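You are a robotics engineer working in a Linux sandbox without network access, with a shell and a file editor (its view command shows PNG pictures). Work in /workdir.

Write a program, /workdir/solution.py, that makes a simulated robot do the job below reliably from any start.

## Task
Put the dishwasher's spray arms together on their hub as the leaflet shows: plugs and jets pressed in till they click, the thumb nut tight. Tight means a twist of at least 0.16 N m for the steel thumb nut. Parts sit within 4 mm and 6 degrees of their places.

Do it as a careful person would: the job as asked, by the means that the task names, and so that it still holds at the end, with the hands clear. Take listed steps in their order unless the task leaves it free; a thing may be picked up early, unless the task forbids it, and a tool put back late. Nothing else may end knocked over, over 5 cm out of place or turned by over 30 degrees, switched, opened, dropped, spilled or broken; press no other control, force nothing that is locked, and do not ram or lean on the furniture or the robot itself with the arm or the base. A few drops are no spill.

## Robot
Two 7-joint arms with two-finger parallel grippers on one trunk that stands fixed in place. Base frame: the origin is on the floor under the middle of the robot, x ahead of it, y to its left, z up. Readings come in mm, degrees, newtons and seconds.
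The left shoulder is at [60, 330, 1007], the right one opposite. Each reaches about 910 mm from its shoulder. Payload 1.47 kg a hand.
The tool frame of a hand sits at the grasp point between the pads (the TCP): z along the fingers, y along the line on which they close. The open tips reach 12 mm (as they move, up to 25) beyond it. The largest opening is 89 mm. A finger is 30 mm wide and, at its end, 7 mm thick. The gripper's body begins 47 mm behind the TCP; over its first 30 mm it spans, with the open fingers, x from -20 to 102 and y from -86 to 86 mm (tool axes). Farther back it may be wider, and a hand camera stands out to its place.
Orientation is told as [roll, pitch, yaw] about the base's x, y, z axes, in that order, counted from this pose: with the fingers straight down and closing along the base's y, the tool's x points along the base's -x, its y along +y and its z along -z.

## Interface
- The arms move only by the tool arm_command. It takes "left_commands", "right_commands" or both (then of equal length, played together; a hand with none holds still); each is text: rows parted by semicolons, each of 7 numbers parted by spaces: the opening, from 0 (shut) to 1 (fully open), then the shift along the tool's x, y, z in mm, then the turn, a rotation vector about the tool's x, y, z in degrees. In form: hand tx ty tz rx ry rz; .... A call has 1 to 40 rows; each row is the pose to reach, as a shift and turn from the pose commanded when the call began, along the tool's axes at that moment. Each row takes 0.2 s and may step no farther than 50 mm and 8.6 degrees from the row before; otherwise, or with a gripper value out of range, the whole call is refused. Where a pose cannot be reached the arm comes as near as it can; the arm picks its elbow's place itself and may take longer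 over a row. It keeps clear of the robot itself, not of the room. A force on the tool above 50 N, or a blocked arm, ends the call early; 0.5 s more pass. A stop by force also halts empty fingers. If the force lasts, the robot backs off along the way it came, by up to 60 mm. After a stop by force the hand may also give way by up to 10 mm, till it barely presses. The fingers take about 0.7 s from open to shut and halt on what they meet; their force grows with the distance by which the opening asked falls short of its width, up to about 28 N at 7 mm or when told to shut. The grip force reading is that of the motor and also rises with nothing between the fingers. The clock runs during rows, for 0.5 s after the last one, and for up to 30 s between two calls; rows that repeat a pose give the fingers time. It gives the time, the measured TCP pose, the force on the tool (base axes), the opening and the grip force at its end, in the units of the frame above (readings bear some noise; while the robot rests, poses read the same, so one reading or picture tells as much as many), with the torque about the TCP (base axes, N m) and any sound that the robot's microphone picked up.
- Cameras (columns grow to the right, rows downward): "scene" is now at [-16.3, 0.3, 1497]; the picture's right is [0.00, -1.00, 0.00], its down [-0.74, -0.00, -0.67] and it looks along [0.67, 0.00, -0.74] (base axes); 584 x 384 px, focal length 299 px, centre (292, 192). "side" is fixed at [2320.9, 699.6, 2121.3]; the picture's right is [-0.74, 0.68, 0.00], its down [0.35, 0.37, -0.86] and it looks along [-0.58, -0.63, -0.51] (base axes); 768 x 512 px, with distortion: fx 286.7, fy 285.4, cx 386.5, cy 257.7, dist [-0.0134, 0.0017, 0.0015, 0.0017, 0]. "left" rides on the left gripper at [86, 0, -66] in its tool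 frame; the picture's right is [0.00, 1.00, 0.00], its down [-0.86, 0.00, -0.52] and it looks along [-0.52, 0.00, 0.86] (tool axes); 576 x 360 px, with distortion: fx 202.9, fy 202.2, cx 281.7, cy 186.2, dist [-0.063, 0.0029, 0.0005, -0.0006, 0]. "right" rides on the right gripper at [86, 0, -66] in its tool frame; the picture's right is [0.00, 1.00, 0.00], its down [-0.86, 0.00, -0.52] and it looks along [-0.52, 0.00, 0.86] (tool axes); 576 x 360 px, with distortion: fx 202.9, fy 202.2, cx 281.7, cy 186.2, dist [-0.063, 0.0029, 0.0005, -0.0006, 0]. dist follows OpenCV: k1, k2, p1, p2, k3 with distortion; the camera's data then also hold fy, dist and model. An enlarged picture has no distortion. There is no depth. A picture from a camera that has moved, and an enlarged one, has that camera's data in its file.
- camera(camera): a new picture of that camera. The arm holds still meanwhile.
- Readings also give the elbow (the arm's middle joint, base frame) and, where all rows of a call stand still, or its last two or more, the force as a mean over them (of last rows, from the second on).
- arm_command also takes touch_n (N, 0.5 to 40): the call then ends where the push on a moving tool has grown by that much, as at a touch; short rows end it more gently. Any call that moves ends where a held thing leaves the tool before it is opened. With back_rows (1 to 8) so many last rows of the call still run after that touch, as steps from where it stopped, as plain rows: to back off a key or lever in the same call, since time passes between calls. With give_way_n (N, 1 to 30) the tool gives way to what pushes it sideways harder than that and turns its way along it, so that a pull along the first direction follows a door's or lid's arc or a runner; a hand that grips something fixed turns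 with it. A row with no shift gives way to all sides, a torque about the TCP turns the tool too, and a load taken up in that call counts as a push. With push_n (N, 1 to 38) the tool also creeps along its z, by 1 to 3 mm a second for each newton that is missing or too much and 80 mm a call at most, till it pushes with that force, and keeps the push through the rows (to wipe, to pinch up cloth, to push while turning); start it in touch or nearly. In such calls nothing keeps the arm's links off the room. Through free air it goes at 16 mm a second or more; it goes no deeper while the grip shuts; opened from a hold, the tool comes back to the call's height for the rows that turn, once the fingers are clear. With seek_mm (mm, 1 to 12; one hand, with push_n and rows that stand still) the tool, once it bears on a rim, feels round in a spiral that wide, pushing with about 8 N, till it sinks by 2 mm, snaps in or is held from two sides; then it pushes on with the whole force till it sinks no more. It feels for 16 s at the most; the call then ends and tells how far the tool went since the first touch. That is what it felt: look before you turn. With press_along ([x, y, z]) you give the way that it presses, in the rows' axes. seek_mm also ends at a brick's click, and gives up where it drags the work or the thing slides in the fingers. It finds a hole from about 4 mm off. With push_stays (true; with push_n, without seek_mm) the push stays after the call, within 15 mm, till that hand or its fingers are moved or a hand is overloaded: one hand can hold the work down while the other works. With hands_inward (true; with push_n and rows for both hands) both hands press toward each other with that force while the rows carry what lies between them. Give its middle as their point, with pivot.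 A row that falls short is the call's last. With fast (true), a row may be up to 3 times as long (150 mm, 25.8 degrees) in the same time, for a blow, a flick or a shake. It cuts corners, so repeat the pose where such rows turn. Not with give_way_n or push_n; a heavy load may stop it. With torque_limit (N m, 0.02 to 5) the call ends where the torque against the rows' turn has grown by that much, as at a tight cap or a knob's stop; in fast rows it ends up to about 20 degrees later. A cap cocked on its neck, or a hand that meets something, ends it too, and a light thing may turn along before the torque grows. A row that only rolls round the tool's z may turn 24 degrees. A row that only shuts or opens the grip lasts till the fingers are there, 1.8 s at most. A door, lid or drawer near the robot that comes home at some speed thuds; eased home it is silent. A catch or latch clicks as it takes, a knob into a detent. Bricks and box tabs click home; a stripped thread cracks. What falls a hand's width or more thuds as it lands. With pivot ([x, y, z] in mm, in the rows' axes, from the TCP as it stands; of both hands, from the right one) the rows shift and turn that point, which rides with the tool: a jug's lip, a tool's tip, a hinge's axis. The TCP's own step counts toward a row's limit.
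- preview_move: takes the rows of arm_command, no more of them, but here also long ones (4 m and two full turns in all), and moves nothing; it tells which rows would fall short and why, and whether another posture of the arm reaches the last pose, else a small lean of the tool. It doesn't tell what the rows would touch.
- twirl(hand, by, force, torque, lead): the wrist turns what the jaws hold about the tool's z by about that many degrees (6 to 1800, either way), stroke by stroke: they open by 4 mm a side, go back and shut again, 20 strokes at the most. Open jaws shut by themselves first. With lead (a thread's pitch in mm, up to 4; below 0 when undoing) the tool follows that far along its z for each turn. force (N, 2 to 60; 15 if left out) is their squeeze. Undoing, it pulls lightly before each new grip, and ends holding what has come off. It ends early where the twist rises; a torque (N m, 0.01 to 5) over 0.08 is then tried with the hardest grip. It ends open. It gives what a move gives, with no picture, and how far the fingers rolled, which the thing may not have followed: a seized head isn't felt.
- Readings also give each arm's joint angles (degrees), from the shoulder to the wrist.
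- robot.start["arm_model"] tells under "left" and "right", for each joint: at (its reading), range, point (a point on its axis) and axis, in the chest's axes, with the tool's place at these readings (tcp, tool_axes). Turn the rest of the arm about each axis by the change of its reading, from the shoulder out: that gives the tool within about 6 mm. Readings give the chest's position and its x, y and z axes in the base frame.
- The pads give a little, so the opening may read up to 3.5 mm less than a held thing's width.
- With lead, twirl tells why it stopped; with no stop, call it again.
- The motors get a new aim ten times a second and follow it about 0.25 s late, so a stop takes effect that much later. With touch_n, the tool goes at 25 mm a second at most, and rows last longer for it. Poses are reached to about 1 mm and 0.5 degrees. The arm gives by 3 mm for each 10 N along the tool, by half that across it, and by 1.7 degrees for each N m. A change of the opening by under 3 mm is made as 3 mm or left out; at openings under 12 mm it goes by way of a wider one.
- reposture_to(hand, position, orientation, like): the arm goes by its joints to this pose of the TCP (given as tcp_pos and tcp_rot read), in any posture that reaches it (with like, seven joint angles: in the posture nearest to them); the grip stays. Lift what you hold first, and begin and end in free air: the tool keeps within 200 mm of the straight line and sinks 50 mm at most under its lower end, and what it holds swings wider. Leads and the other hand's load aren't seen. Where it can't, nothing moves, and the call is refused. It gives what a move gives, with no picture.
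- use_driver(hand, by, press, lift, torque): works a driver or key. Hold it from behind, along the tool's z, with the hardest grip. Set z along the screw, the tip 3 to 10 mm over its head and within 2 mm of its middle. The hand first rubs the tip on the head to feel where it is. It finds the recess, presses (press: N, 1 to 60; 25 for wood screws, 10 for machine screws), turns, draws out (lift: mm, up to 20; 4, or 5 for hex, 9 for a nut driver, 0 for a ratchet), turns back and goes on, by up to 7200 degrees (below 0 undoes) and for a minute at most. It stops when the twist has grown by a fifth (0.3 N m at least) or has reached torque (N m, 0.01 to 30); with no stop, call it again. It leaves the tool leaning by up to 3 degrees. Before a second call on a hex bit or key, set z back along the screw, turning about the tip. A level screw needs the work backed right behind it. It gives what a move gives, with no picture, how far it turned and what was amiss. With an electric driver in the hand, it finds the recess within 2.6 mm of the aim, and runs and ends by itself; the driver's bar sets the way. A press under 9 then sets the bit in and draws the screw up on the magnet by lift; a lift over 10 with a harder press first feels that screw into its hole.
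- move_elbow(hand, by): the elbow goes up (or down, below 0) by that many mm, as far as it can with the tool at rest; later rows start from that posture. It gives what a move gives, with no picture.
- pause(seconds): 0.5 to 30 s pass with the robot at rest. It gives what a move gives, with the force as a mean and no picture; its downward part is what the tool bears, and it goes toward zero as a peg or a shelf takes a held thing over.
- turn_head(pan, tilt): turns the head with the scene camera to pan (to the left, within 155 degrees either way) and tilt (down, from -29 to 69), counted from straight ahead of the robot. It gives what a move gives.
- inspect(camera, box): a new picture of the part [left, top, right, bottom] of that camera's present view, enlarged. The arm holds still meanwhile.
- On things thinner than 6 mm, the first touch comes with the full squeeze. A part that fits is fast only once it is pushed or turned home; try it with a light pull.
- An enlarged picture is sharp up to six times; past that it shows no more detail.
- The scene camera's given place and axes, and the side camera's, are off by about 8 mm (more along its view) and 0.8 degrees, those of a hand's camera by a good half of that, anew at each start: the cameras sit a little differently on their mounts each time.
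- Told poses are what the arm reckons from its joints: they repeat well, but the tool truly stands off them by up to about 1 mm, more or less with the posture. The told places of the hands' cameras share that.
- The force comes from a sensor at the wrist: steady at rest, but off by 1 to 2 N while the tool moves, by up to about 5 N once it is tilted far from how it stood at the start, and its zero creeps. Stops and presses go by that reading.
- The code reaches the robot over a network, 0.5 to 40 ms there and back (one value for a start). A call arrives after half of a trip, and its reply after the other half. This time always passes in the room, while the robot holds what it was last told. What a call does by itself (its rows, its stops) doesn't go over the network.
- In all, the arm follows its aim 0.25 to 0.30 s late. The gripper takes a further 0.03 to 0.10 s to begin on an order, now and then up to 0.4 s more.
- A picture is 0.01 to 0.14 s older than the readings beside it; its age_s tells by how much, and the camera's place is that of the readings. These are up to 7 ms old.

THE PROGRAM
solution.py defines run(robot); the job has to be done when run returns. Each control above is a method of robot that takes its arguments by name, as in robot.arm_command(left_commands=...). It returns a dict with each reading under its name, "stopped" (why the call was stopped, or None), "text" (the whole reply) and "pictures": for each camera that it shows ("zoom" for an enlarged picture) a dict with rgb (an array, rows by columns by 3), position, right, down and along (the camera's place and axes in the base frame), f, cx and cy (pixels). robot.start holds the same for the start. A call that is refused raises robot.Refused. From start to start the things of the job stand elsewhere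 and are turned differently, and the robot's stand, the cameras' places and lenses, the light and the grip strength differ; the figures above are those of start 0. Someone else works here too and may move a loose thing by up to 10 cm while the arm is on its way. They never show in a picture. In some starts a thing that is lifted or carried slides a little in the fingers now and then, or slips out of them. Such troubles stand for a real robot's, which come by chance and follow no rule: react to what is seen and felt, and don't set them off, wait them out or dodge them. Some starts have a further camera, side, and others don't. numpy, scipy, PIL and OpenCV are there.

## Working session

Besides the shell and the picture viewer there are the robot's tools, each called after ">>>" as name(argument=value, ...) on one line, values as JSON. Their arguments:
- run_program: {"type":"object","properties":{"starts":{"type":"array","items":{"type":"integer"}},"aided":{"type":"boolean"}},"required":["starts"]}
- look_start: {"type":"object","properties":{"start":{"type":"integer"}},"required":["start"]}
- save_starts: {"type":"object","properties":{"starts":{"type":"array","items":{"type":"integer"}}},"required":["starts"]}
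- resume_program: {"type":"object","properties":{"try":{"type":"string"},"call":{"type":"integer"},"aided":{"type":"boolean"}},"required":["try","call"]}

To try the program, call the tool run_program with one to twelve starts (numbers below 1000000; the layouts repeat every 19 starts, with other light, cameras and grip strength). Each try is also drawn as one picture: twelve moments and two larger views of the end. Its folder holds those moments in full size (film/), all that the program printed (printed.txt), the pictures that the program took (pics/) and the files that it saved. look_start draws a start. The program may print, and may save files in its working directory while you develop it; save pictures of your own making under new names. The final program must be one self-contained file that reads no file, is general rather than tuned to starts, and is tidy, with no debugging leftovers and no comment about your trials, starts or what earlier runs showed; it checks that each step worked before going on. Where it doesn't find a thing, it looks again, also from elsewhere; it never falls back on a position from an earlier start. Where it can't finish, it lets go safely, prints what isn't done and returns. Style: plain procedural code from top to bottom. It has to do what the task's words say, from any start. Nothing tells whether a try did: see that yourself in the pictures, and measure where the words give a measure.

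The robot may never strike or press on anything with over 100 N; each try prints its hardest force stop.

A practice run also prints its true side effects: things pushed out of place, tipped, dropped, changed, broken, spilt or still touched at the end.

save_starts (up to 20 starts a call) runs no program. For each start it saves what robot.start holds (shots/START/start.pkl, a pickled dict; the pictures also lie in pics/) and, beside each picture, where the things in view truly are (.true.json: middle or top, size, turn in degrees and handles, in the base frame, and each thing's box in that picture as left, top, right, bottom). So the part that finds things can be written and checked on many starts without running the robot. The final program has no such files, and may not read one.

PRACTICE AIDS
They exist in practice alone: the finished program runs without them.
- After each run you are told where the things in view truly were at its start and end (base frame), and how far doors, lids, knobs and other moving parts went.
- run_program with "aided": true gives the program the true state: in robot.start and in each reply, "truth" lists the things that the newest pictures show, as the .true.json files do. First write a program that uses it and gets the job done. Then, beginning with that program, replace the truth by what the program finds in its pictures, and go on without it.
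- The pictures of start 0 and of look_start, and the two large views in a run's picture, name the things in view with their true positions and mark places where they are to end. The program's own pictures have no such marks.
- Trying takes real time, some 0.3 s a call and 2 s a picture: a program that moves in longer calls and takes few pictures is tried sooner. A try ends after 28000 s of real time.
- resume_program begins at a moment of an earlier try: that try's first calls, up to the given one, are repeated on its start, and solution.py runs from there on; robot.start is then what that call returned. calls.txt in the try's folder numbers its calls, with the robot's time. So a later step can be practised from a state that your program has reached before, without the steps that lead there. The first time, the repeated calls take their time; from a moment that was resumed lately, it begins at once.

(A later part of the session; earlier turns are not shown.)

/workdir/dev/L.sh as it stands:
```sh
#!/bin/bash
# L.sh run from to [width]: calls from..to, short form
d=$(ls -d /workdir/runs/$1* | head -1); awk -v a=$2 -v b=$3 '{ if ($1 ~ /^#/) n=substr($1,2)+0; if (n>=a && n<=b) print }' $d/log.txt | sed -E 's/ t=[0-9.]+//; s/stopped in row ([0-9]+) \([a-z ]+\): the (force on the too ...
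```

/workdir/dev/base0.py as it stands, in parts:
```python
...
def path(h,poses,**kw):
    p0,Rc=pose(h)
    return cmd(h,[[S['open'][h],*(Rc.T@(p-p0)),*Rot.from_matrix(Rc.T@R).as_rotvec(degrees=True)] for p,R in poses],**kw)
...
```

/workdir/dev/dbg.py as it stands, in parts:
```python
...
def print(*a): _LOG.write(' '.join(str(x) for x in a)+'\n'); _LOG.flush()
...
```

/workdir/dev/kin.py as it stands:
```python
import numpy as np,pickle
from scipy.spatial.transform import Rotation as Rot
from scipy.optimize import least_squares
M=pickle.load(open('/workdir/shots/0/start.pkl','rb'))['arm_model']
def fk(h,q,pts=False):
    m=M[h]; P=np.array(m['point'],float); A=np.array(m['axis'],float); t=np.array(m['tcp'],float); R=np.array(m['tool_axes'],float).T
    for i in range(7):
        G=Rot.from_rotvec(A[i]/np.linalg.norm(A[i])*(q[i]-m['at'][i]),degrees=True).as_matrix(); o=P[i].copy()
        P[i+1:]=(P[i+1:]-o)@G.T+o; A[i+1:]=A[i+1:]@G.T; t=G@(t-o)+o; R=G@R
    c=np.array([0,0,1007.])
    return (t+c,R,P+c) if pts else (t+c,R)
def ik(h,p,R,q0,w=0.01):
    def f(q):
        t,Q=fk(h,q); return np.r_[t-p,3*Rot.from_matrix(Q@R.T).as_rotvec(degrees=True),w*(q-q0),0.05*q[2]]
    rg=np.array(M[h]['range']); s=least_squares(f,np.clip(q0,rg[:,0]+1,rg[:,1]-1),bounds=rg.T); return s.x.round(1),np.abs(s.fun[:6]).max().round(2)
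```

```bash
cd /workdir && T=1 dev/L.sh 027_start4 490 645 175 | awk '{print}' | cut -c3- | sed -n '1,200p' | awk 'NR<25 || NR>62' 
```

```text
#492 r p=724 83.8 923.2 r=-0.6 40.2 -118.5 F=-0.5 0.5 -0.5 T=-0.08 -0.04 -0.06 w=33.7 
#493 r p=725.1 83.2 911.2 r=0.3 40.1 -117.4 F=-0.3 0.8 -0.6 T=-0.11 0.01 -0.07 w=33.7 
136 see_held right q=[0.72] nut mid=[-9.9  0.7 21.8] pitch=40.0 err=[ 0.8  0.6 -0.9] tyaw=38.0 tilt=0
#495 r p=725.5 83.3 907.4 r=-0.6 40.1 -118.5 F=-0.2 0.7 -0.5 T=-0.1 0.02 -0.05 w=33.7 
#496 r p=725.2 83.7 904.3 r=-0.1 39.7 -118.2 F=-0.2 0.5 -0.7 T=-0.06 0 -0.03 w=33.7 
#497 r p=725 83.7 900.4 r=0.4 40.1 -117.4 F=1.5 2.2 -1.3 T=-0.03 -0.09 -0.09 w=33.7 
#498 r p=725 83.7 900.4 r=0.4 40.1 -117.4 F=-0.6 0.9 0.6 T=-0.09 -0.08 -0.08 w=33.7 STOP4 force on the tool changed
#499 r p=721.8 90 899.7 r=0.2 40.1 172.4 F=-0.3 0.8 3.1 T=-0.02 -0.04 -0.01 w=33.7 
#500 r p=721.8 89.9 899.6 r=0.2 40.1 172.3 F=-0.6 0.4 0.1 T=-0.04 -0.04 -0.02 w=47.9 
#501 r p=727.7 84.2 900 r=-0.3 39.9 -107.9 F=-0.6 0.5 0.4 T=-0.09 -0.04 -0.07 w=47.9 
#502 r p=726.8 85.2 900.1 r=-0.5 39.9 -108 F=-3.1 1.1 0.7 T=-0.05 0.02 -0.04 w=32.8 
#503 r p=723.9 89.5 900 r=-0.6 39.7 171.8 F=-5.4 -1 0.1 T=-0.07 0.09 0.01 w=32.8 
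#504 r p=723.9 89.5 900.1 r=-0.6 39.8 171.8 F=-0.5 0.7 0.1 T=-0.07 -0.03 -0.05 w=48.5 
#505 r p=727.4 83.8 900.6 r=0.4 40.1 -107.5 F=-0.5 1 0.2 T=-0.12 -0.05 -0.07 w=48.5 
#506 r p=726.3 84.2 901.4 r=0.2 40 -107.7 F=-4 0.4 0.2 T=-0.1 -0.08 -0.08 w=33.7 
#507 r p=723.1 89.6 901 r=0.1 39.9 172.2 F=-2 3 -0.1 T=-0.05 0.02 -0.01 w=33.7 
#508 r p=723.8 88.7 900.5 r=0.4 40.1 172.3 F=-0.2 0.4 0 T=-0.05 -0.01 -0.02 w=47.9 
#509 r p=725.4 84.2 901.1 r=-0.3 39.9 -108 F=-0.5 1.1 0.2 T=-0.13 -0.04 -0.07 w=47.9 
#510 r p=726.2 83.7 901.3 r=-0.1 39.9 -108 F=1.9 0.4 0.3 T=-0.1 -0.11 -0.1 w=34.0 
#511 r p=722 89.7 900.8 r=-0.3 40.2 172.2 F=6.1 2.4 0 T=0.01 -0.21 0 w=34.0 
#512 r p=722 89.7 900.7 r=-0.3 40.2 172.2 F=-0.3 0.7 0 T=-0.08 -0.02 -0.06 w=47.9 
#513 r p=724.7 84.5 901.3 r=-0.4 39.9 -108.3 F=-0.3 0.6 0.1 T=-0.06 0 -0.05 w=47.9 
#514 r p=726.3 83.9 901.5 r=-0.2 39.9 -108.3 F=2.2 1.1 -0.1 T=-0.05 -0.01 -0.08 w=32.8 
#515 r p=722.3 89.6 901.2 r=-0.3 40 171.6 F=2.8 -0.1 0.2 T=0.03 -0.02 0.01 w=32.8 
#554 r p=727.9 88.5 898.1 r=0 40.2 -107.8 F=2.4 1.1 0.6 T=-0.13 -0.06 -0.08 w=33.7 
#555 r p=728 88.9 897.6 r=0.7 40.2 172.6 F=-0.9 -2.8 1.3 T=-0.06 0 -0.02 w=33.2 
#556 r p=727.4 92.9 897.3 r=0.1 40 172.7 F=-0.7 0.6 0.3 T=-0.06 -0.04 -0.03 w=47.6 
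#557 r p=729.3 82.9 898.1 r=0.2 39.9 -108.1 F=-0.7 0.7 0.4 T=-0.11 -0.06 -0.09 w=47.6 
#558 r p=726.5 85.1 897.9 r=-0.2 39.9 -108 F=-4.4 1.5 1.2 T=-0.16 -0.07 -0.07 w=32.8 
#559 r p=723.9 89.8 897.6 r=0.1 39.6 171.8 F=-13.8 -3.4 1.9 T=0.01 0.32 -0.01 w=32.8 
#560 r p=723.9 89.7 897.8 r=0 39.6 171.7 F=-0.7 0.8 0.5 T=-0.07 -0.02 -0.06 w=48.5 
#561 r p=732.8 81.2 897.2 r=0.9 40.2 -107.4 F=-0.7 0.8 0.3 T=-0.11 -0.07 -0.09 w=48.5 
#562 r p=727.5 86.5 897.7 r=-0.1 40.3 -107.5 F=-9.4 2.1 2.8 T=-0.14 -0.03 -0.05 w=32.8 
#563 r p=725.7 89.4 897.2 r=0.1 40.1 172.4 F=-12.6 2.2 1.9 T=0.02 0.21 0 w=32.8 
#564 r p=725.6 89.5 897.2 r=0.1 40.1 172.4 F=-0.7 0.5 0.4 T=-0.04 -0.03 -0.04 w=48.5 
#565 r p=731.7 77.3 897.3 r=1 40.3 -107.6 F=-2.7 2.6 0.1 T=-0.1 -0.04 -0.11 w=48.8 
#566 r p=726.1 82.8 898.1 r=0 40.3 -107.3 F=-9 6.7 1.3 T=0.04 0.06 -0.02 w=32.8 
#567 r p=721.9 89.6 897.8 r=0 40.1 172.6 F=-13.8 5 2.3 T=0.19 0.27 0.02 w=32.8 
#568 r p=721.9 89.5 897.8 r=0 40.1 172.6 F=-0.8 0.6 0.4 T=-0.07 -0.05 -0.05 w=48.5 
#569 r p=731.3 74.8 896.3 r=1.3 39.7 -107.8 F=-1 0.9 0.5 T=-0.14 -0.09 -0.11 w=48.5 
#570 r p=725.1 79.8 896 r=0.4 39.8 -107.6 F=-12.2 0.8 2.7 T=-0.24 0.08 -0.03 w=32.8 
#571 r p=718.9 90.6 895.4 r=0.3 39.8 172.1 F=-6.1 4.3 0.8 T=0.04 0.21 0 w=32.8 
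#572 r p=718.9 90.7 895.4 r=0.3 39.8 172.1 F=-0.8 0.6 0.4 T=-0.06 -0.03 -0.05 w=48.5 
#573 r p=726.8 77.2 897.6 r=0.8 40.1 -107.9 F=-0.7 1 0.5 T=-0.15 -0.04 -0.09 w=48.5 
#574 r p=724.9 79 897.3 r=0.5 40.1 -107.9 F=-3.5 1.5 1.2 T=-0.12 -0.01 -0.08 w=33.2 
#575 r p=717.5 90.2 897.1 r=0.3 40.6 172.4 F=6 9.2 0.7 T=-0.05 -0.07 0.09 w=33.2 
#576 r p=717.6 90.2 897.3 r=0.4 40.6 172.4 F=-0.9 0.6 0.4 T=-0.06 -0.06 -0.03 w=48.5 
#577 r p=722 82.5 895.4 r=-0.1 39.7 -108.1 F=-0.9 0.6 0.8 T=-0.14 -0.07 -0.1 w=48.5 
#578 r p=725.2 80 896.1 r=0.3 39.5 -108.5 F=5.2 1.7 0.7 T=-0.15 -0.25 -0.16 w=34.0 
#579 r p=717.4 89.9 895.9 r=-0.2 39.9 171.9 F=15.9 4.1 0.6 T=-0.02 -0.36 0.07 w=33.7 
#580 r p=717.8 90 895.7 r=-0.1 39.9 171.9 F=-0.9 0.5 0.6 T=-0.06 -0.04 -0.03 w=47.9 
#581 r p=720 88.9 895.8 r=-0.5 39.8 -108 F=2.2 -1.6 -0.5 T=-0.2 -0.12 -0.16 w=48.5 
#582 r p=726.7 85.1 897.5 r=-0.1 40.1 -108.5 F=12.6 -1.4 0.6 T=-0.18 -0.22 -0.17 w=32.8 
#583 r p=721.4 86.4 897 r=0.4 40.5 171.8 F=15.5 -6.7 3.2 T=-0.03 -0.43 -0.04 w=32.8 
#584 r p=721.4 86.4 896.9 r=0.3 40.4 171.9 F=-1.1 0.6 0.6 T=-0.05 -0.06 -0.04 w=48.5 
#585 r p=719.9 94.2 894.7 r=-1.2 39.8 -108 F=1.8 -1.6 0.4 T=-0.18 -0.15 -0.14 w=48.8 
#586 r p=727.1 90.4 896 r=-0.2 40.4 -107.8 F=15.5 1.3 0.6 T=-0.17 -0.36 -0.06 w=32.8 
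#587 r p=728.8 82.2 895.3 r=0.9 40.1 172.7 F=10.9 -12.7 3.8 T=-0.08 -0.3 0.06 w=32.8 
#588 r p=728.8 82.1 895.2 r=0.8 40.1 172.7 F=-1.3 0.6 0.6 T=-0.05 -0.08 -0.02 w=47.9 
#589 r p=718.8 100.9 895.9 r=-0.4 40.4 -107.8 F=1.3 -0.3 2.3 T=-0.19 -0.15 -0.11 w=48.5 
#590 r p=713.6 107.1 895.1 r=-1.6 40.4 -107.9 F=-2.8 5.6 2.5 T=-0.12 -0.09 -0.12 w=0.0 
#591 r p=712.2 110.4 896.1 r=-1.9 40.8 -107.9 F=-0.5 5.1 1.7 T=-0.07 -0.15 -0.04 w=47.6 
e thumb nut: the nut is not where it was
#592 r p=717.6 100.8 925.3 r=-1 40.5 -107.8 F=-1 1.1 0.5 T=-0.16 -0.09 -0.13 w=47.6 
#593 r p=467.9 -429.3 982.4 r=0.1 14.9 169.6 F=-1.1 0.8 0.5 T=-0.11 -0.14 -0.02 w=47.6 
#594 l p=570.5 200.5 1010.1 r=-0.1 33 -179.9 F=0.5 0.2 -0.2 T=-0.01 0.04 0 w=88.7 
#595 l p=569 199.5 1010.1 r=0 33.1 -180 F=0.3 -0.2 0.1 T=0.04 0.05 0.02 w=88.7 
 moved spray arm hub [728.0, 89.0, 805.0] [723.0, 83.0, 805.0] -103.0
139 see_hub left 10 q=[0.57, 0.44] True [724.2  81.9 740.8] err=[ 1.2 -1.1  0.3] tyaw=-103.0 tilt=0
139 place_for_hub  q=[] [730.  90.   0.]
#599 l p=635.7 115.2 965.8 r=0.2 42 159.7 F=0.6 0.3 -0.1 T=-0.04 0.05 -0.04 w=88.7 
#600 l p=635.4 115.3 964 r=0.2 42 159.7 F=0.6 0.2 -0.3 T=-0.02 0.06 -0.03 w=88.7 
141 see_hub left q=[0.61, 0.54] True [724.1  82.1 741.9] err=[ 1.1 -0.9  1.4] tyaw=-103.0 tilt=0
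142 see_arms left q=[0.42, 0.6] {'ring': -58.0, 'thick arm': -62.5, 'thin arm': -57.6} true [-62.0, -57.0]
#604 l p=470.6 430.3 981.6 r=-0.2 15.2 -170.4 F=0.2 0 -0.2 T=0.02 0.04 0.01 w=88.7 
#605 r p=642.7 32.8 962.6 r=-0.1 41.9 -148 F=-1 0.7 0.7 T=-0.11 -0.03 -0.12 w=47.6 
#606 r p=643.4 31.2 963 r=0 42.2 -148.3 F=-1.1 0.5 0.4 T=-0.08 -0.09 -0.11 w=47.6 
144 see_hub right q=[0.61, 0.5] True [723.6  83.5 737.8] err=[ 0.6  0.5 -2.7] tyaw=-103.0 tilt=0
145 see_arms right q=[0.39, 0.47] {'ring': -58.0, 'thick arm': -62.2, 'thin arm': -56.8} true [-62.0, -57.0]
#610 r p=717.8 81 939.7 r=0 39.9 -148.1 F=-1.3 0.7 0.7 T=-0.12 -0.08 -0.13 w=47.6 
#611 r p=719.4 80.2 941.4 r=0 40 -148.1 F=-1 0.6 0.6 T=-0.09 -0.06 -0.08 w=47.6 
#612 r p=719.7 80.6 894.8 r=0 40 -148.1 F=-0.9 0.6 0.8 T=-0.11 -0.03 -0.1 w=47.6 
#613 r p=719.9 80.4 894.9 r=0 40 -148.1 F=-0.7 0.5 1 T=-0.14 -0.05 -0.11 w=32.8 
#614 r p=719.4 80.9 894.7 r=0 40 -148.1 F=-1 0.7 0.6 T=-0.1 -0.07 -0.11 w=48.5 
#615 r p=722.3 78.3 896 r=0.2 40 -108 F=-0.9 0.6 0.8 T=-0.14 -0.07 -0.1 w=48.5 
#616 r p=722.3 78.3 896.1 r=0.2 40 -108 F=-0.7 0.6 0.6 T=-0.12 -0.09 -0.11 w=33.7 
#617 r p=718.9 83.4 895.9 r=0.1 40.4 171.8 F=2.1 1.2 0.6 T=-0.07 -0.05 0 w=33.7 
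#618 r p=717.5 83.8 895.8 r=0.4 40 172.5 F=-0.9 0.3 0.8 T=-0.03 -0.02 -0.03 w=47.9 
#619 r p=723.5 78.3 894.9 r=0 40.2 -108.2 F=-1.2 0.8 0.6 T=-0.14 -0.12 -0.15 w=47.9 
#620 r p=722.7 78.9 894.9 r=-0.1 40.2 -108.2 F=-3.9 1 0.7 T=-0.13 -0.07 -0.14 w=32.8 
#621 r p=719.8 83.1 894.5 r=-0.2 40.3 171.3 F=-1.5 -2.3 0.6 T=-0.02 -0.05 -0.02 w=32.8 
#622 r p=719.6 84.4 895.1 r=-0.2 40.3 171.6 F=-1.2 0.4 0.7 T=-0.03 -0.06 -0.01 w=48.5 
#623 r p=723.5 77.6 894.9 r=0 40.2 -108.4 F=-1.4 0.7 0.9 T=-0.16 -0.13 -0.15 w=48.5 
#624 r p=722.5 78.4 895.1 r=-0.2 40 -108.3 F=-1.7 2.5 1 T=-0.13 -0.1 -0.14 w=33.7 
#625 r p=719.4 83.3 894.7 r=-0.3 39.9 171.8 F=-1.9 3.3 0.5 T=0 -0.04 0.01 w=33.7 
#626 r p=719.9 82.9 894.7 r=-0.2 39.9 171.8 F=-1.1 0.4 0.4 T=-0.04 -0.09 -0.01 w=47.9 
#627 r p=722.4 78.5 893.9 r=0.4 40 -108.2 F=-1 0.6 0.7 T=-0.13 -0.1 -0.12 w=47.9 
#628 r p=722.3 78.6 893.9 r=0.4 40 -108.1 F=-0.7 0.7 0.8 T=-0.14 -0.06 -0.1 w=34.0 
#629 r p=719.7 83.4 893.7 r=0.3 39.9 171.9 F=-1.5 -2.1 0.5 T=-0.03 0.01 -0.06 w=34.0 
#630 r p=719.4 84.9 894.3 r=0.3 39.9 171.9 F=-0.9 0.6 0.7 T=-0.06 -0.02 -0.03 w=48.5 
#631 r p=722.6 77.6 894.6 r=0.2 40 -107.9 F=-0.9 0.8 0.6 T=-0.14 -0.07 -0.11 w=48.5 
#632 r p=722.4 77.7 894.6 r=0.2 40 -107.9 F=-1.2 0.7 0.8 T=-0.14 -0.05 -0.1 w=33.2 
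#633 r p=719.6 78.6 894.5 r=0 40.1 -135.3 F=-0.9 1.4 1 T=-0.11 -0.07 -0.36 w=32.8 STOP6 torque grew
#634 r p=719.8 78.5 894.4 r=0 40.1 -134.8 F=-1 0.8 0.9 T=-0.15 -0.03 -0.11 w=48.5 
#635 r p=720.3 78.9 894.5 r=0 40.1 -133 F=-0.8 0.6 0.9 T=-0.14 -0.02 -0.09 w=48.5 
#636 r p=720.2 78.9 894.4 r=0 40.1 -133 F=-1.1 0.6 0.8 T=-0.12 -0.05 -0.1 w=33.2 
#637 r p=720.1 79 894.4 r=-0.1 40.1 -134.3 F=-0.3 0.6 0.7 T=-0.11 -0.04 0.03 w=32.8 
#638 r p=719.8 78.9 894.5 r=0 40.1 -135.4 F=-1.1 -0.4 0.9 T=-0.15 -0.01 0.14 w=32.8 
#639 r p=719.9 79.1 894.6 r=0 40.1 -137.2 F=-0.4 -0.3 1 T=-0.12 -0.06 0.15 w=32.8 
#640 r p=719.8 79.1 894.6 r=0.1 40.1 -138.4 F=-0.1 0 1.1 T=-0.15 -0.05 0.15 w=32.8 
#641 r p=719.7 79.3 894.6 r=0.1 40.1 -140 F=-0.3 0 0.8 T=-0.14 -0.06 0.17 w=32.8 
#642 r p=719.6 79.4 894.6 r=0.1 40.1 -141.6 F=-0.4 -0.2 0.6 T=-0.09 -0.06 0.15 w=32.8 
#643 r p=719.6 79.5 894.6 r=0.1 40.1 -142.6 F=0.3 -0.2 0.6 T=-0.11 -0.05 0.4 w=32.8 
#644 r p=719.4 79.8 894.6 r=0.1 40.1 -143.7 F=-0.9 0.3 0.8 T=-0.08 -0.03 -0.08 w=48.5 
#645 r p=719.7 80.4 944.1 r=0 40.1 -143.7 F=-1 0.4 0.9 T=-0.09 -0.04 -0.09 w=48.5 
 lining the arms up # 645 cpu 23
```

```bash
cd /workdir && cat > dev/j1.py <<'E'
import re,sys,glob,numpy as np
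sys.path.insert(0,'dev')
from kin import *
np.set_printoptions(suppress=True,precision=0,linewidth=200)
def like(h,p,R):
    s=1 if h=='left' else -1
    w=p-247*R[:,2]-[60,330*s,1007]
    return np.array([-s*np.degrees(np.arctan2(w[1],w[0])),20,0,110,0,20,0.])
def near(h,p,R):
    q0=like(h,p,R)
    def f(q):
        t,Q=fk(h,q); return np.r_[t-p,3*Rot.from_matrix(Q@R.T).as_rotvec(degrees=True),0.01*(q-q0)]
    rg=np.array(M[h]['range']); return least_squares(f,q0,bounds=rg.T).x
for d in sys.argv[1:]:
  last={}
  for l in open(glob.glob('runs/'+d+'*')[0]+'/log.txt'):
    m=re.match(r'  #(\d+) t=\S+ ([lr]) p=(\S+) (\S+) (\S+) r=(\S+) (\S+) (\S+)',l)
    if not m or int(m[1])<45: continue
    h='left' if m[2]=='l' else 'right'; v=np.array(m.groups()[2:],float); p=v[:3]; R=Rot.from_euler('xyz',v[3:],degrees=True).as_matrix()@np.diag([-1,1,-1.])
    if h in last and np.linalg.norm((p-last[h][0])[:2])>100 and min(p[2],last[h][0][2])>915:
        p0,R0=last[h]; a,b=near(h,p0,R0),near(h,p,R)
        T=[fk(h,a+(b-a)*k) for k in np.linspace(0,1,21)]
        P=np.array([t[0] for t in T]); u=(p-p0)/np.linalg.norm(p-p0); off=P-p0; off-=np.outer(off@u,u)
        sl=[R0.T@t[1] for t in T]; rv=Rot.from_matrix(R0.T@R).as_rotvec()
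        dev=max(min(np.degrees((Rot.from_rotvec(rv*k).inv()*Rot.from_matrix(s)).magnitude()) for k in np.linspace(0,1,21)) for s in sl)
        print(m[1],m[2],p0,p,a,b,'sink %.0f off %.0f rot %.0f maxx %.0f'%(min(p[2],p0[2])-P[:,2].min(),np.linalg.norm(off,axis=1).max(),dev,P[:,0].max()))
    last[h]=p,R
E
python3 dev/j1.py 027_start0 | cut -c1-200
```

```text
52 l [ 570.  201. 1011.] [729. 138. 968.] [ 11.  -9.   4. 132. -17.  26.  29.] [ 16.  23.  -0. 105.  -0.  12.   0.] sink -0 off 11 rot 2 maxx 729
74 l [675. 103. 968.] [471. 430. 982.] [ 27.  16.  -8. 115.  -6.   9.  10.] [-13. -20.  -1. 139.   1.  46.  -5.] sink -0 off 49 rot 2 maxx 675
89 r [ 595. -180.  927.] [688.  55. 927.] [ 15.   4.   1. 139.   2.  -3.  -1.] [31. 33.  0. 96.  0. 11.  0.] sink -0 off 19 rot 0 maxx 688
109 r [655.  32. 962.] [ 472. -431.  978.] [ 32.  23.  -1. 107.  -0.   8.   1.] [-13. -19.  -1. 139.   1.  45.  -5.] sink -0 off 75 rot 3 maxx 663
110 l [471. 430. 982.] [ 568.  201. 1010.] [-13. -20.  -1. 139.   1.  46.  -5.] [ 11. -10.   5. 133. -18.  26.  30.] sink 0 off 23 rot 3 maxx 569
149 l [645. 115. 966.] [471. 431. 982.] [ 21.  10.  -1. 125.  -1.   2.   1.] [-13. -20.  -1. 139.   1.  46.  -5.] sink -0 off 44 rot 3 maxx 645
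150 r [ 472. -431.  978.] [ 570. -199. 1010.] [-13. -19.  -1. 139.   1.  45.  -5.] [ 11.  -9.   4. 132. -18.  26.  30.] sink 0 off 23 rot 3 maxx 571
154 r [ 569. -201. 1009.] [ 661. -264.  927.] [ 11.  -9.   5. 133. -19.  25.  31.] [ -3.  28.  12.  86.  -6.  66. -78.] sink 0 off 14 rot 11 maxx 661
165 r [ 661. -264.  928.] [ 831. -182.  927.] [ -3.  28.  12.  86.  -6.  67. -78.] [ -19.   51.   39.   78.  -23.   20. -104.] sink 27 off 28 rot 4 maxx 831
179 r [ 804. -136.  928.] [ 571. -200. 1010.] [-15.  46.  35.  86. -26.  15. -95.] [ 11.  -9.   4. 132. -17.  26.  29.] sink 0 off 32 rot 8 maxx 804
194 r [ 664. -168.  927.] [591. 215. 929.] [  8.  33.  10.  78.  -6.  69. -70.] [ 49.  38.  -4.  88. -32.  15. -47.] sink 10 off 54 rot 8 maxx 688
208 r [576. 246. 927.] [ 821. -195.  930.] [ 53.  41.  -6.  84. -31.  16. -45.] [ -28.   54.   50.   81.  -21.   22. -113.] sink 56 off 67 rot 9 maxx 821
215 l [471. 431. 982.] [573. 354. 931.] [-13. -20.  -1. 139.   1.  46.  -5.] [-18.   5.   7. 121.  31.  49. -89.] sink -0 off 2 rot 5 maxx 573
229 r [ 832. -188.  928.] [ 470. -430.  980.] [ -25.   56.   48.   77.  -20.   23. -113.] [-13. -20.  -1. 140.   1.  45.  -5.] sink 4 off 22 rot 17 maxx 832
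232 l [574. 352. 931.] [470. 430. 980.] [-18.   5.   8. 121.  30.  49. -89.] [-13. -20.  -1. 140.   1.  46.  -4.] sink -0 off 2 rot 5 maxx 574
233 l [470. 430. 980.] [ 570.  200. 1010.] [-13. -20.  -1. 140.   1.  46.  -4.] [ 11.  -9.   5. 133. -18.  26.  30.] sink 0 off 23 rot 3 maxx 570
251 l [522. 141. 930.] [670. 100. 941.] [  7.   5.   7. 121.  31.  53. -97.] [  0.  25.  19.  97.  13.  41. -51.] sink -0 off 3 rot 3 maxx 670
271 l [646. 115. 965.] [470. 430. 981.] [ 21.  11.  -1. 125.  -1.   3.   1.] [-13. -20.  -1. 139.   1.  46.  -5.] sink -0 off 44 rot 3 maxx 646
273 r [ 470. -430.  980.] [ 570. -200. 1010.] [-13. -20.  -1. 140.   1.  45.  -5.] [ 11.  -9.   5. 133. -18.  26.  30.] sink 0 off 23 rot 3 maxx 570
277 r [ 570. -200. 1010.] [ 773. -256.  928.] [ 11.  -9.   5. 133. -18.  26.  29.] [  6.  30.  -1. 101.  -0.   9.   0.] sink -0 off 21 rot 2 maxx 773
288 r [ 774. -256.  928.] [ 470. -431.  979.] [  6.  30.   0. 101.   0.   9.  -0.] [-13. -20.  -1. 140.   1.  45.  -5.] sink -0 off 41 rot 2 maxx 774
289 r [ 470. -431.  979.] [780. -77. 927.] [-13. -20.  -1. 140.   1.  45.  -5.] [19. 38.  1. 88.  0. 13. -0.] sink -0 off 71 rot 3 maxx 780
314 r [819. -66. 927.] [ 469. -429.  980.] [19. 47.  0. 72. -0. 21. -1.] [-13. -20.  -1. 140.   1.  45.  -5.] sink -0 off 85 rot 2 maxx 819
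315 r [ 469. -429.  980.] [ 571. -200. 1010.] [-13. -20.  -1. 140.   1.  45.  -5.] [ 11.  -9.   4. 132. -19.  26.  30.] sink 0 off 23 rot 3 maxx 571
319 r [ 570. -201. 1010.] [ 722. -184.  929.] [ 11.  -9.   5. 133. -17.  26.  29.] [ 12.  23.   0. 112.   0.   5.  -0.] sink -0 off 14 rot 2 maxx 722
330 r [ 720. -184.  927.] [ 469. -429.  979.] [ 13.  23.  -1. 112.  -0.   5.   0.] [-13. -20.  -1. 140.   1.  46.  -5.] sink -0 off 43 rot 2 maxx 720
331 r [ 469. -429.  979.] [613. 198. 925.] [-13. -20.  -1. 140.   1.  46.  -5.] [44. 39. -0. 87. -0. 14. -0.] sink -0 off 123 rot 4 maxx 669
356 r [648. 226. 928.] [ 471. -430.  980.] [43. 49.  0. 70.  0. 22.  0.] [-13. -20.  -1. 139.   1.  45.  -5.] sink 0 off 140 rot 4 maxx 705
357 r [ 471. -430.  980.] [ 571. -200. 1009.] [-13. -20.  -1. 139.   1.  45.  -5.] [ 11.  -9.   5. 132. -19.  26.  31.] sink 0 off 23 rot 3 maxx 571
361 r [ 570. -200. 1011.] [ 776. -185.  928.] [ 11.  -9.   5. 133. -18.  26.  30.] [12. 32. -0. 97. -0. 10.  0.] sink -0 off 20 rot 2 maxx 776
372 r [ 777. -186.  927.] [ 471. -431.  980.] [12. 32. -0. 97. -0. 10.  0.] [-13. -20.  -1. 139.   1.  46.  -5.] sink -0 off 51 rot 2 maxx 777
373 r [ 471. -431.  980.] [733.  -7. 928.] [-13. -20.  -1. 139.   1.  46.  -5.] [26. 35. -0. 93. -0. 11. -0.] sink -0 off 78 rot 3 maxx 733
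398 r [774.  12. 932.] [ 473. -431.  980.] [26. 44. -0. 76. -0. 20. -0.] [-13. -19.  -1. 139.   1.  45.  -6.] sink -0 off 92 rot 3 maxx 774
399 r [ 473. -431.  980.] [ 571. -200. 1010.] [-13. -19.  -1. 139.   1.  45.  -6.] [ 11.  -9.   5. 132. -18.  26.  30.] sink 0 off 23 rot 3 maxx 571
403 r [ 570. -200. 1010.] [ 719. -254.  927.] [ 11.  -9.   5. 133. -18.  26.  30.] [  7.  21.  -0. 115.   0.   4.   0.] sink -0 off 16 rot 3 maxx 719
414 r [ 719. -254.  927.] [ 470. -430.  980.] [  7.  21.  -1. 115.  -0.   4.   1.] [-13. -20.  -1. 140.   1.  46.  -5.] sink -0 off 33 rot 2 maxx 719
416 r [ 470. -430.  980.] [656. 124. 929.] [-13. -20.  -1. 140.   1.  45.  -4.] [37. 35.  0. 92.  0. 11. -0.] sink -0 off 102 rot 3 maxx 680
441 r [693. 150. 929.] [ 570. -201. 1010.] [37. 45.  0. 76.  0. 20. -0.] [ 11.  -9.   5. 133. -18.  26.  30.] sink -0 off 46 rot 1 maxx 695
459 r [ 594. -255.  928.] [708.  37. 928.] [  8.   1.  -0. 143.  -1.  -4.   1.] [  1.  42.  32.  85.   9.  26. -48.] sink 14 off 21 rot 7 maxx 708
579 r [733.  78. 944.] [ 468. -430.  980.] [32. 42. -2. 78. -0. 20.  2.] [-13. -21.  -1. 140.   1.  45.  -5.] sink 0 off 103 rot 3 maxx 739
580 l [470. 430. 980.] [647. 115. 964.] [-13. -20.  -1. 140.   1.  46.  -5.] [ 20.  11.   0. 124.   0.   3.  -0.] sink -0 off 44 rot 3 maxx 647
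585 l [647. 113. 966.] [575. 281. 929.] [ 21.  11.  -1. 124.  -1.   3.   0.] [  8.  -3.  -2. 138.  33.  16. -86.] sink -0 off 14 rot 3 maxx 647
593 l [710. 336. 931.] [646. 116. 965.] [ -44.   35.   45.   95.    6.   44. -108.] [ 20.  11.   0. 125.   0.   2.  -1.] sink 26 off 43 rot 12 maxx 710
598 l [645. 116. 966.] [469. 431. 980.] [ 20.  10.  -0. 125.  -0.   3.   0.] [-13. -20.  -1. 140.   1.  46.  -5.] sink -0 off 43 rot 2 maxx 645
```

```bash
cd /workdir && cat > /tmp/j2.py <<'E'
import sys,numpy as np
sys.path.insert(0,'dev')
from kin import *
np.set_printoptions(suppress=True,precision=0,linewidth=200)
for h,a in (('right',(-120,50,119,136,-52,66,35)),('right',(-120,48,119,136,-50,65,34)),('right',(87,-91,-56,132,-79,106,50)),('left',(114,30,-133,138,31,52,-28)),('right',(-89,-49,60,135,52,67,-43)),('right',(94.0, -46.2, -59.9, 124.0, -38.9, 85.0, -131.9))):
    a=np.array(a,float); b=np.array([-5,-20,-9,140,-3,46,-2.])
    T=[fk(h,a+(b-a)*k) for k in np.linspace(0,1,21)]
    P=np.array([t[0] for t in T]); 
    print(a,'sink',min(P[0,2],P[-1,2])-P[:,2].min(),'off',np.linalg.norm(P-P[0],axis=1).max(),'tilt',max(np.degrees(np.arccos(t[1][:,2]@T[0][1][:,2])) for t in T))
E
python3 /tmp/j2.py; grep -h -B1 REFUSED runs/022*/log.txt | sed -E 's/F=[^w]* w=/w=/' | cut -c1-200; grep -h -A1 -E '^  #(88|111) ' runs/027_start2/log.txt | cut -c1-100; sed -n '89p;112p' runs/027_start2/calls.txt | cut -c1-300
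```

```text
[-120.   50.  119.  136.  -52.   66.   35.] sink 189.037463678231 off 210.1923330378681 tilt nan
[-120.   48.  119.  136.  -50.   65.   34.] sink 185.64304857504396 off 202.3284110466416 tilt nan
[ 87. -91. -56. 132. -79. 106.  50.] sink 0.0 off 139.19908491044134 tilt nan
[ 114.   30. -133.  138.   31.   52.  -28.] sink 146.4122898277401 off 159.96511857461695 tilt nan
[-89. -49.  60. 135.  52.  67. -43.] sink 0.0 off 69.48589989007856 tilt nan
[  94.  -46.  -60.  124.  -39.   85. -132.] sink 0.0 off 199.02105305472196 tilt nan
  #216 t=269.9 l p=624 303.7 819.9 r=0 24.8 121.3 w=0.0 j=37 32 -45 113 64 50 -106  stopped in row 6 (left hand): the force on the tool changed by as much as was asked; the commanded pose now lies on 
  #217 arm_command REFUSED give rows for one hand, or as many for the one as for the other
--
  #235 t=294.1 l p=623.8 302.8 819.6 r=0 24.9 121.1 w=0.0 j=36 32 -44 113 63 49 -106  stopped in row 6 (left hand): the force on the tool changed by as much as was asked; the commanded pose now lies o
  #236 arm_command REFUSED give rows for one hand, or as many for the one as for the other
--
  #514 t=646.8 r p=747.3 91.2 898.2 r=0 39.7 170.6 w=45.5 j=41 59 -7 51 -31 46 65  
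  #515 arm_command REFUSED row 1 steps farther than a row can; nothing moved
--
  #552 t=673.3 r p=662.2 276.7 951.4 r=-0.6 38.6 -142.2 w=52.4 j=45 73 6 20 -12 48 12  right hand out of reach, approached as far as the arm can: row 17 (row 17: the arm is stretched; short by 7.0 mm 
  #553 reposture_to REFUSED it found no way there; nothing moved
--
  #592 t=701.2 r p=660.6 278.8 944.4 r=-0.6 38.5 -142.2 w=52.4 j=43 74 17 21 -26 48 15  right hand out of reach, approached as far as the arm can: row 17 (row 17: the arm is stretched; short by 5.0 mm
  #593 reposture_to REFUSED it found no way there; nothing moved
--
  #541 t=720.2 r p=730.6 72.7 899.9 r=1.8 40 171.9 w=46.0 j=54 55 -29 65 -12 38 58  
  #542 arm_command REFUSED row 1 steps farther than a row can; nothing moved
  #88 t=113.2 r p=468.7 -429.9 979.6 r=-0.2 15.2 170 F=0.1 0.3 -0.1 T=-0.07 0.02 -0.01 w=40.0 j=-120
  #89 reposture_to REFUSED it found no way there; nothing moved
--
  #111 t=141.0 r p=470.6 -430.3 979.8 r=-0.1 14.9 170.2 F=0 0.5 -0.2 T=-0.07 0 -0.02 w=56.0 j=-120 4
  #112 t=144.4 r p=469.6 -429.4 979.8 r=0.2 14.8 170.2 F=0.1 0.4 0 T=-0.07 0.02 -0.02 w=56.0 j=-5 -2
89 114.2 s arm_command
112 146.8 s arm_command/tmp/j2.py:9: RuntimeWarning: invalid value encountered in arccos
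  print(a,'sink',min(P[0,2],P[-1,2])-P[:,2].min(),'off',np.linalg.norm(P-P[0],axis=1).max(),'tilt',max(np.degrees(np.arccos(t[1][:,2]@T[0][1][:,2])) for t in T))
```

```bash
cd /workdir && n=$(grep -n 'did not go into the tube' runs/027_start1/log.txt | cut -d: -f1); sed -n "$((n-19)),$((n+20))p" runs/027_start1/log.txt | sed -E 's/ t=[0-9.]+//; s/stopped in row ([0-9]+).*/STOP\1/' | cut -c1-190; echo; n=$(grep -n 'did not go onto' runs/027_start4/log.txt | cut -d: -f1); sed -n "$((n-17)),$((n+18))p" runs/027_start4/log.txt | sed -E 's/ t=[0-9.]+//; s/stopped in row ([0-9]+).*/STOP\1/' | cut -c1-190
```

```text
> 58 examine right plug 6 q=[0.35, 0.72, 0.36] [ 592.6 -266.   757.5] z=[-0.1 -1.   0. ] yaw=-97.0 err=[-0.4 -1.  -3.5] tyaw=174.0 tilt=90
  #164 r p=590.7 -279.4 793.5 r=0 0 -96.8 F=0.4 0 0.6 T=-0.01 0.06 0 w=51.5 j=3 26 2 113 -1 41 -77  
  #165 r p=590.8 -279.2 771.5 r=-0.1 0 -97.3 F=0.1 0 0 T=0 0 0 w=51.5 j=3 28 2 114 -2 38 -76  
  #166 r p=590.6 -279.1 771.6 r=-0.1 0 -97.3 F=0.3 -0.1 -0.1 T=0 0.02 0 w=33.5 j=3 28 2 114 -2 38 -76  
  #167 r p=590.7 -279.7 796.6 r=-0.1 0 -97.3 F=0 -0.2 -0.1 T=0.01 -0.01 0 w=33.5 j=3 25 2 113 -1 42 -76  
> 59 see_held right q=[0.66] plug mid=[13.2  0.3 14. ] pitch=-90.7 err=[-0.4 -0.6 -3.4] tyaw=174.0 tilt=90
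  #169 r p=590.8 -279.6 926.5 r=-0.2 0 -97.3 F=0.2 -0.1 -0.6 T=0.01 0.04 0 w=33.5 j=2 14 3 106 -1 60 -77  
  #170 r p=838.9 -177.4 928 r=43.2 -0.5 -59.4 F=0.4 1.1 -0.3 T=-0.04 0.02 -0.1 w=33.5 j=-7 47 23 76 4 19 -121  
  #171 r p=839.2 -178.6 860.2 r=42.9 -0.3 -59.9 F=0.9 1.3 -0.5 T=-0.06 0.04 -0.11 w=33.5 j=-6 53 22 77 6 12 -124  
> 60 see_end right 1 q=[0.23, 0.49] [854.4 -86.4 802.9] open={1, -1} yaw=-57.5 err=[ 2.7  0.4 -3.1] tyaw=-58.0
  #173 r p=845.5 -154.6 849.5 r=42.9 -0.3 -58.4 F=1 0.7 -0.7 T=0.01 0.04 -0.06 w=33.5 j=-3 57 21 73 5 14 -123  
  #174 r p=874 -135.4 812.5 r=43.2 -0.2 -57.9 F=0.8 1.5 -0.4 T=-0.08 0.04 -0.12 w=33.5 j=1 69 20 56 3 18 -123  
  #175 r p=867.6 -126.1 813.4 r=42.8 0.1 -58.4 F=0.6 0.9 -0.6 T=0 0.02 -0.08 w=33.5 j=2 68 19 58 4 17 -121  
> 61 see_held right q=[0.62] plug mid=[13.  -1.1 14. ] pitch=-91.1 err=[ 0.2 -0.4 -3.6] tyaw=31.0 tilt=89
  #177 r p=866.5 -122.5 813.6 r=43.1 -0.7 -58.4 F=0.9 1.4 -0.4 T=-0.07 0.05 -0.12 w=33.5 j=3 67 18 59 3 15 -120  
  #178 r p=864.5 -118.8 814.5 r=43.1 -0.7 -58.4 F=1 1.3 -0.8 T=-0.02 0.02 -0.1 w=33.5 j=3 67 18 60 3 15 -120  
  #179 r p=863.5 -117 814.1 r=43.1 -0.7 -58.4 F=0.7 1 -0.6 T=-0.02 0.02 -0.09 w=33.5 j=4 66 18 60 3 15 -120  
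  #180 r p=861.1 -114 814.8 r=43.1 -0.9 -58.9 F=1.6 0.7 -0.7 T=-0.05 0.06 -0.11 w=33.5 j=4 66 18 61 3 14 -119  STOP6
  #181 r p=880.2 -143.1 813.6 r=42.7 -0.6 -58.4 F=0.9 1.2 -0.6 T=-0.04 0.04 -0.1 w=33.5 j=2 70 20 52 2 20 -122  
the plugs: the plug did not go into the tube
  #182 r p=880.3 -143.3 928.1 r=42.8 -0.7 -58.4 F=1.1 1.3 -0.2 T=-0.06 0.08 -0.09 w=33.5 j=1 60 19 53 2 29 -118  
  #183 r p=846.4 -175.2 925.3 r=43.2 -0.3 -58.5 F=0.8 1.3 -0.5 T=-0.05 0.03 -0.11 w=33.5 j=-6 50 23 73 4 21 -122  
  #184 r p=847.1 -174.9 862.2 r=42.9 -0.8 -58.4 F=0.9 1.3 -0.5 T=-0.06 0.04 -0.11 w=33.5 j=-6 56 23 73 3 15 -124  
> 62 see_end right 1 q=[0.26, 0.56] [852.2 -87.3 802.7] open={1, -1} yaw=-58.1 err=[ 0.6 -1.5 -3.3] tyaw=-58.0
  #186 r p=842.3 -153.2 850.2 r=43.1 -0.4 -58.9 F=1.1 1.6 -0.5 T=-0.1 0.06 -0.13 w=33.5 j=-4 56 22 74 3 12 -121  
  #187 r p=872.8 -136.7 814.4 r=43 -0.3 -59.4 F=0.9 1.2 -0.6 T=-0.04 0.03 -0.09 w=33.5 j=2 68 20 57 1 16 -119  
  #188 r p=865.9 -126.6 813.6 r=42.8 -0.7 -58.9 F=0.9 1.3 -0.3 T=-0.06 0.06 -0.09 w=33.5 j=2 67 19 60 1 15 -119  
> 63 see_held right q=[0.61] plug mid=[13.2 -1.1 13.9] pitch=-91.3 err=[ 0.6 -1.  -4.5] tyaw=30.0 tilt=88
  #190 r p=864.2 -123.2 813.6 r=43.2 -1.1 -59.4 F=1 1.1 -0.6 T=-0.03 0.04 -0.09 w=33.5 j=3 66 18 61 1 14 -118  
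  #191 r p=861.8 -120.4 814.3 r=43 -0.4 -59.4 F=1.2 1.4 -0.3 T=-0.06 0.09 -0.09 w=33.5 j=3 66 19 61 1 14 -118  
  #192 r p=860.4 -116.9 813.4 r=42.7 -0.8 -58.9 F=0.8 1.3 -0.3 T=-0.07 0.04 -0.11 w=33.5 j=3 66 18 61 1 14 -117  
  #193 r p=853.2 -107.5 813.7 r=42.8 -1 -59.1 F=1.4 0.5 -0.7 T=-0.05 0.07 -0.09 w=33.5 j=4 64 17 64 1 12 -116  STOP12
  #194 r p=853.2 -106.5 813.7 r=42.8 -1 -59.2 F=0.9 1.1 -0.4 T=-0.03 0.03 -0.09 w=50.0 j=4 64 17 64 0 12 -116  
  #195 r p=815.3 -129.7 861 r=42.8 -1 -59.2 F=1 1.3 0 T=-0.07 0.07 -0.1 w=50.0 j=-2 50 20 83 1 8 -116  
  #196 r p=815.2 -129.3 927.1 r=42.7 -1.1 -59.1 F=0.9 1 -0.4 T=-0.04 0.03 -0.08 w=50.0 j=-2 44 21 82 1 15 -114  
  #197 r p=570.4 -201 1009 r=-0.2 33.3 179.8 F=0.4 0.7 -0.5 T=-0.05 -0.02 -0.09 w=88.9 j=56 -12 -40 132 -34 29 42  
  #198 r p=569.6 -199.8 1010 r=-0.1 32.7 179.9 F=0.8 0.7 -0.5 T=-0.04 0.02 -0.07 w=88.9 j=57 -12 -40 131 -33 30 41  
> 65 examine right plug 14 q=[0.27, 0.31, 0.32] [ 600.5 -192.4  755.3] z=[ 0.  0. -1.] yaw=180.0 err=[ 0.5  4.6 -5.7] tyaw=-6.0 tilt=90
> 66 examine right plug 14 q=[0.13, 0.15, 0.12] [457.4 129.9 753.8] z=[-0. -1.  0.] yaw=-91.7 err=[-142.6  326.9   -7.2] tyaw=-6.0 tilt=90
> 67 examine right plug 14 q=[0.2, 0.22, 0.25] [901.9 -82.8 751.4] z=[ 0.  0. -1.] yaw=180.0 err=[ 47.9   8.2 -53.6] tyaw=32.0 tilt=90

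  #247 l p=526.3 295.9 789 r=-0.1 25.1 89 F=-0.2 0.5 -0.3 T=-0.08 -0.02 0.01 w=54.1 j=111 -44 -114 127 -23 39 -82  
  #248 l p=526.5 295.9 789.1 r=-0.1 25.1 89 F=0 0.5 -0.6 T=-0.11 0.01 0.01 w=36.0 j=111 -44 -114 127 -23 39 -82  
  #249 l p=526.9 296 814.4 r=-0.2 25.1 89 F=-0.3 0.1 -2.4 T=-0.05 -0.04 0.03 w=36.0 j=108 -41 -111 127 -20 42 -83  
> 79 see_held left q=[0.76] thin arm mid=[-14.    0.5  23.8] pitch=25.8 err=[-0.5 -2.4 -0.1] tyaw=-91.0 tilt=0
  #251 l p=526.5 295.9 930 r=-0.2 25.1 89 F=-0.1 0.3 -2.4 T=-0.08 -0.02 0.01 w=36.0 j=94 -35 -91 121 -12 57 -82  
  #252 l p=470.7 429.7 980.6 r=-0.3 15 -170 F=0.1 -0.2 -2.3 T=0.06 -0.02 0.01 w=36.0 j=25 -25 -36 139 -20 48 11  
  #253 l p=663.9 105 942.9 r=0.3 26 121.9 F=0.2 0.7 -2 T=-0.07 0.03 -0.04 w=36.0 j=43 26 -33 97 44 49 -69  
  #254 l p=664.9 105 942.6 r=-0.2 26 121.6 F=0.1 0.1 -1.9 T=-0.01 0 -0.01 w=36.0 j=43 26 -33 97 43 48 -69  
> 81 see_hub left q=[0.58, 0.57] True [727.4  89.  741.6] err=[ 0.4 -0.   1.1] tyaw=-98.0 tilt=0
  #257 l p=728.6 87.6 938.6 r=0 25.7 122.1 F=-0.1 0.3 -1.9 T=-0.05 -0.02 0 w=36.0 j=36 40 -29 76 45 55 -65  
  #258 l p=728.8 87.3 928.7 r=0 25.7 121.6 F=0.1 0.5 -2.4 T=-0.08 0.01 0 w=36.0 j=35 40 -29 77 45 54 -66  
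> 82 see_held left q=[0.59] thin arm mid=[-15.6   0.4  28. ] pitch=26.6 err=[ 0.5 -2.3  4.7] tyaw=-58.0 tilt=1
  #260 l p=728.3 87 927.6 r=-0.1 26.5 122.1 F=0.2 0.2 -2.1 T=-0.03 0.01 -0.01 w=36.0 j=36 40 -29 78 46 53 -66  
  #261 l p=728.4 88 925.3 r=-0.1 26.5 121.6 F=0.1 0.1 -2.1 T=-0.02 0 0 w=36.0 j=35 40 -28 78 46 53 -67  
  #262 l p=728.6 88.4 922.8 r=-0.1 26.5 121.6 F=0 0.2 -2.3 T=-0.06 -0.02 0 w=36.0 j=35 40 -28 78 46 53 -67  
  #263 l p=729.3 88.8 916.5 r=-0.1 26.5 121.6 F=-0.1 0.4 -1 T=-0.01 0 -0.01 w=36.0 j=36 41 -30 79 48 53 -68  STOP4
  #264 l p=728.3 88.7 928.9 r=-0.2 26.5 121.6 F=0.3 0.2 -2.6 T=-0.04 -0.02 0 w=36.0 j=36 40 -30 78 47 54 -68  
the thin arm: the thin arm did not go onto the spindle
  #265 l p=663.2 106.5 947.8 r=-0.3 26.6 121.5 F=0.2 0.1 -2.4 T=-0.04 0.01 -0.01 w=36.0 j=43 25 -32 98 43 48 -69  
  #266 l p=664.2 106.5 947.4 r=-0.3 26.6 122 F=0.1 0.3 -1.9 T=-0.03 0.01 0 w=36.0 j=43 25 -32 98 43 48 -69  
> 84 see_hub left q=[0.6, 0.57] True [727.3  88.8 741.6] err=[ 0.3 -0.2  1.1] tyaw=-98.0 tilt=0
  #269 l p=728.6 87.7 943.4 r=0.2 26.6 122.3 F=-0.1 0.2 -2.3 T=-0.06 -0.04 0.01 w=36.0 j=36 39 -31 77 46 56 -66  
  #270 l p=728 87.9 932.3 r=0.2 26.6 121.7 F=-0.1 0.2 -2.3 T=-0.03 -0.03 0 w=36.0 j=36 40 -30 78 47 55 -67  
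> 85 see_held left q=[0.73] thin arm mid=[-19.1   0.6  31.6] pitch=26.3 err=[ 0.9 -2.   1.5] tyaw=-58.0 tilt=1
  #272 l p=729.7 86.4 933.7 r=-0.5 26.3 121.5 F=0.1 0.1 -2.3 T=-0.04 0 -0.01 w=36.0 j=36 40 -30 77 46 54 -67  
  #273 l p=729 86.3 929.8 r=0 26.2 121.7 F=0.1 0.3 -1.9 T=-0.05 0.01 -0.01 w=36.0 j=36 40 -30 77 46 55 -67  
  #274 l p=729.7 86.9 927 r=0 26.2 122.2 F=0.2 0.2 -2.1 T=-0.04 0.02 -0.01 w=36.0 j=36 41 -30 77 47 54 -66  
  #275 l p=729.9 85.1 881.9 r=0 26.5 122.1 F=0.7 -2.4 1.8 T=-0.06 -0.02 0.03 w=36.0 j=35 43 -27 80 49 49 -70  
  #276 l p=730 85 881.9 r=0 26.3 122.2 F=0.5 -0.9 -1.3 T=-0.06 -0.03 0.01 w=36.0 j=35 43 -27 80 49 49 -70  
  #277 l p=729.5 84.9 881.9 r=0 26.3 122.1 F=0.7 -0.1 -2.4 T=-0.03 -0.02 0 w=36.0 j=35 43 -27 80 49 49 -70  STOP3
  #278 l p=729.6 84.9 882.1 r=0 26.4 122.1 F=0.3 0.4 -0.2 T=-0.07 0.03 -0.02 w=52.4 j=35 43 -27 80 49 49 -70  
  #279 l p=720.8 99.1 948.9 r=0 26.4 122.2 F=0.1 0.2 -0.4 T=-0.04 -0.01 -0.01 w=52.4 j=36 36 -29 80 44 55 -66  
  #280 l p=637.2 121.6 964.5 r=0 42.3 159.8 F=0.4 0.5 -0.2 T=-0.05 0.04 -0.05 w=52.4 j=63 13 -40 124 42 5 -34  
  #281 l p=638.4 121.2 964.7 r=-0.4 41.9 160.1 F=0.5 0.1 -0.1 T=-0.02 0.04 -0.03 w=52.4 j=65 13 -42 124 40 6 -32  
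> 87 see_hub left q=[0.62, 0.6] True [728.   88.5 741.1] err=[ 1.  -0.5  0.6] tyaw=-98.0 tilt=0
> 88 see_arms left q=[0.58, 0.55] {'ring': -58.0, 'thick arm': -58.5, 'thin arm': -57.7} true [-58.0, -58.0]
```

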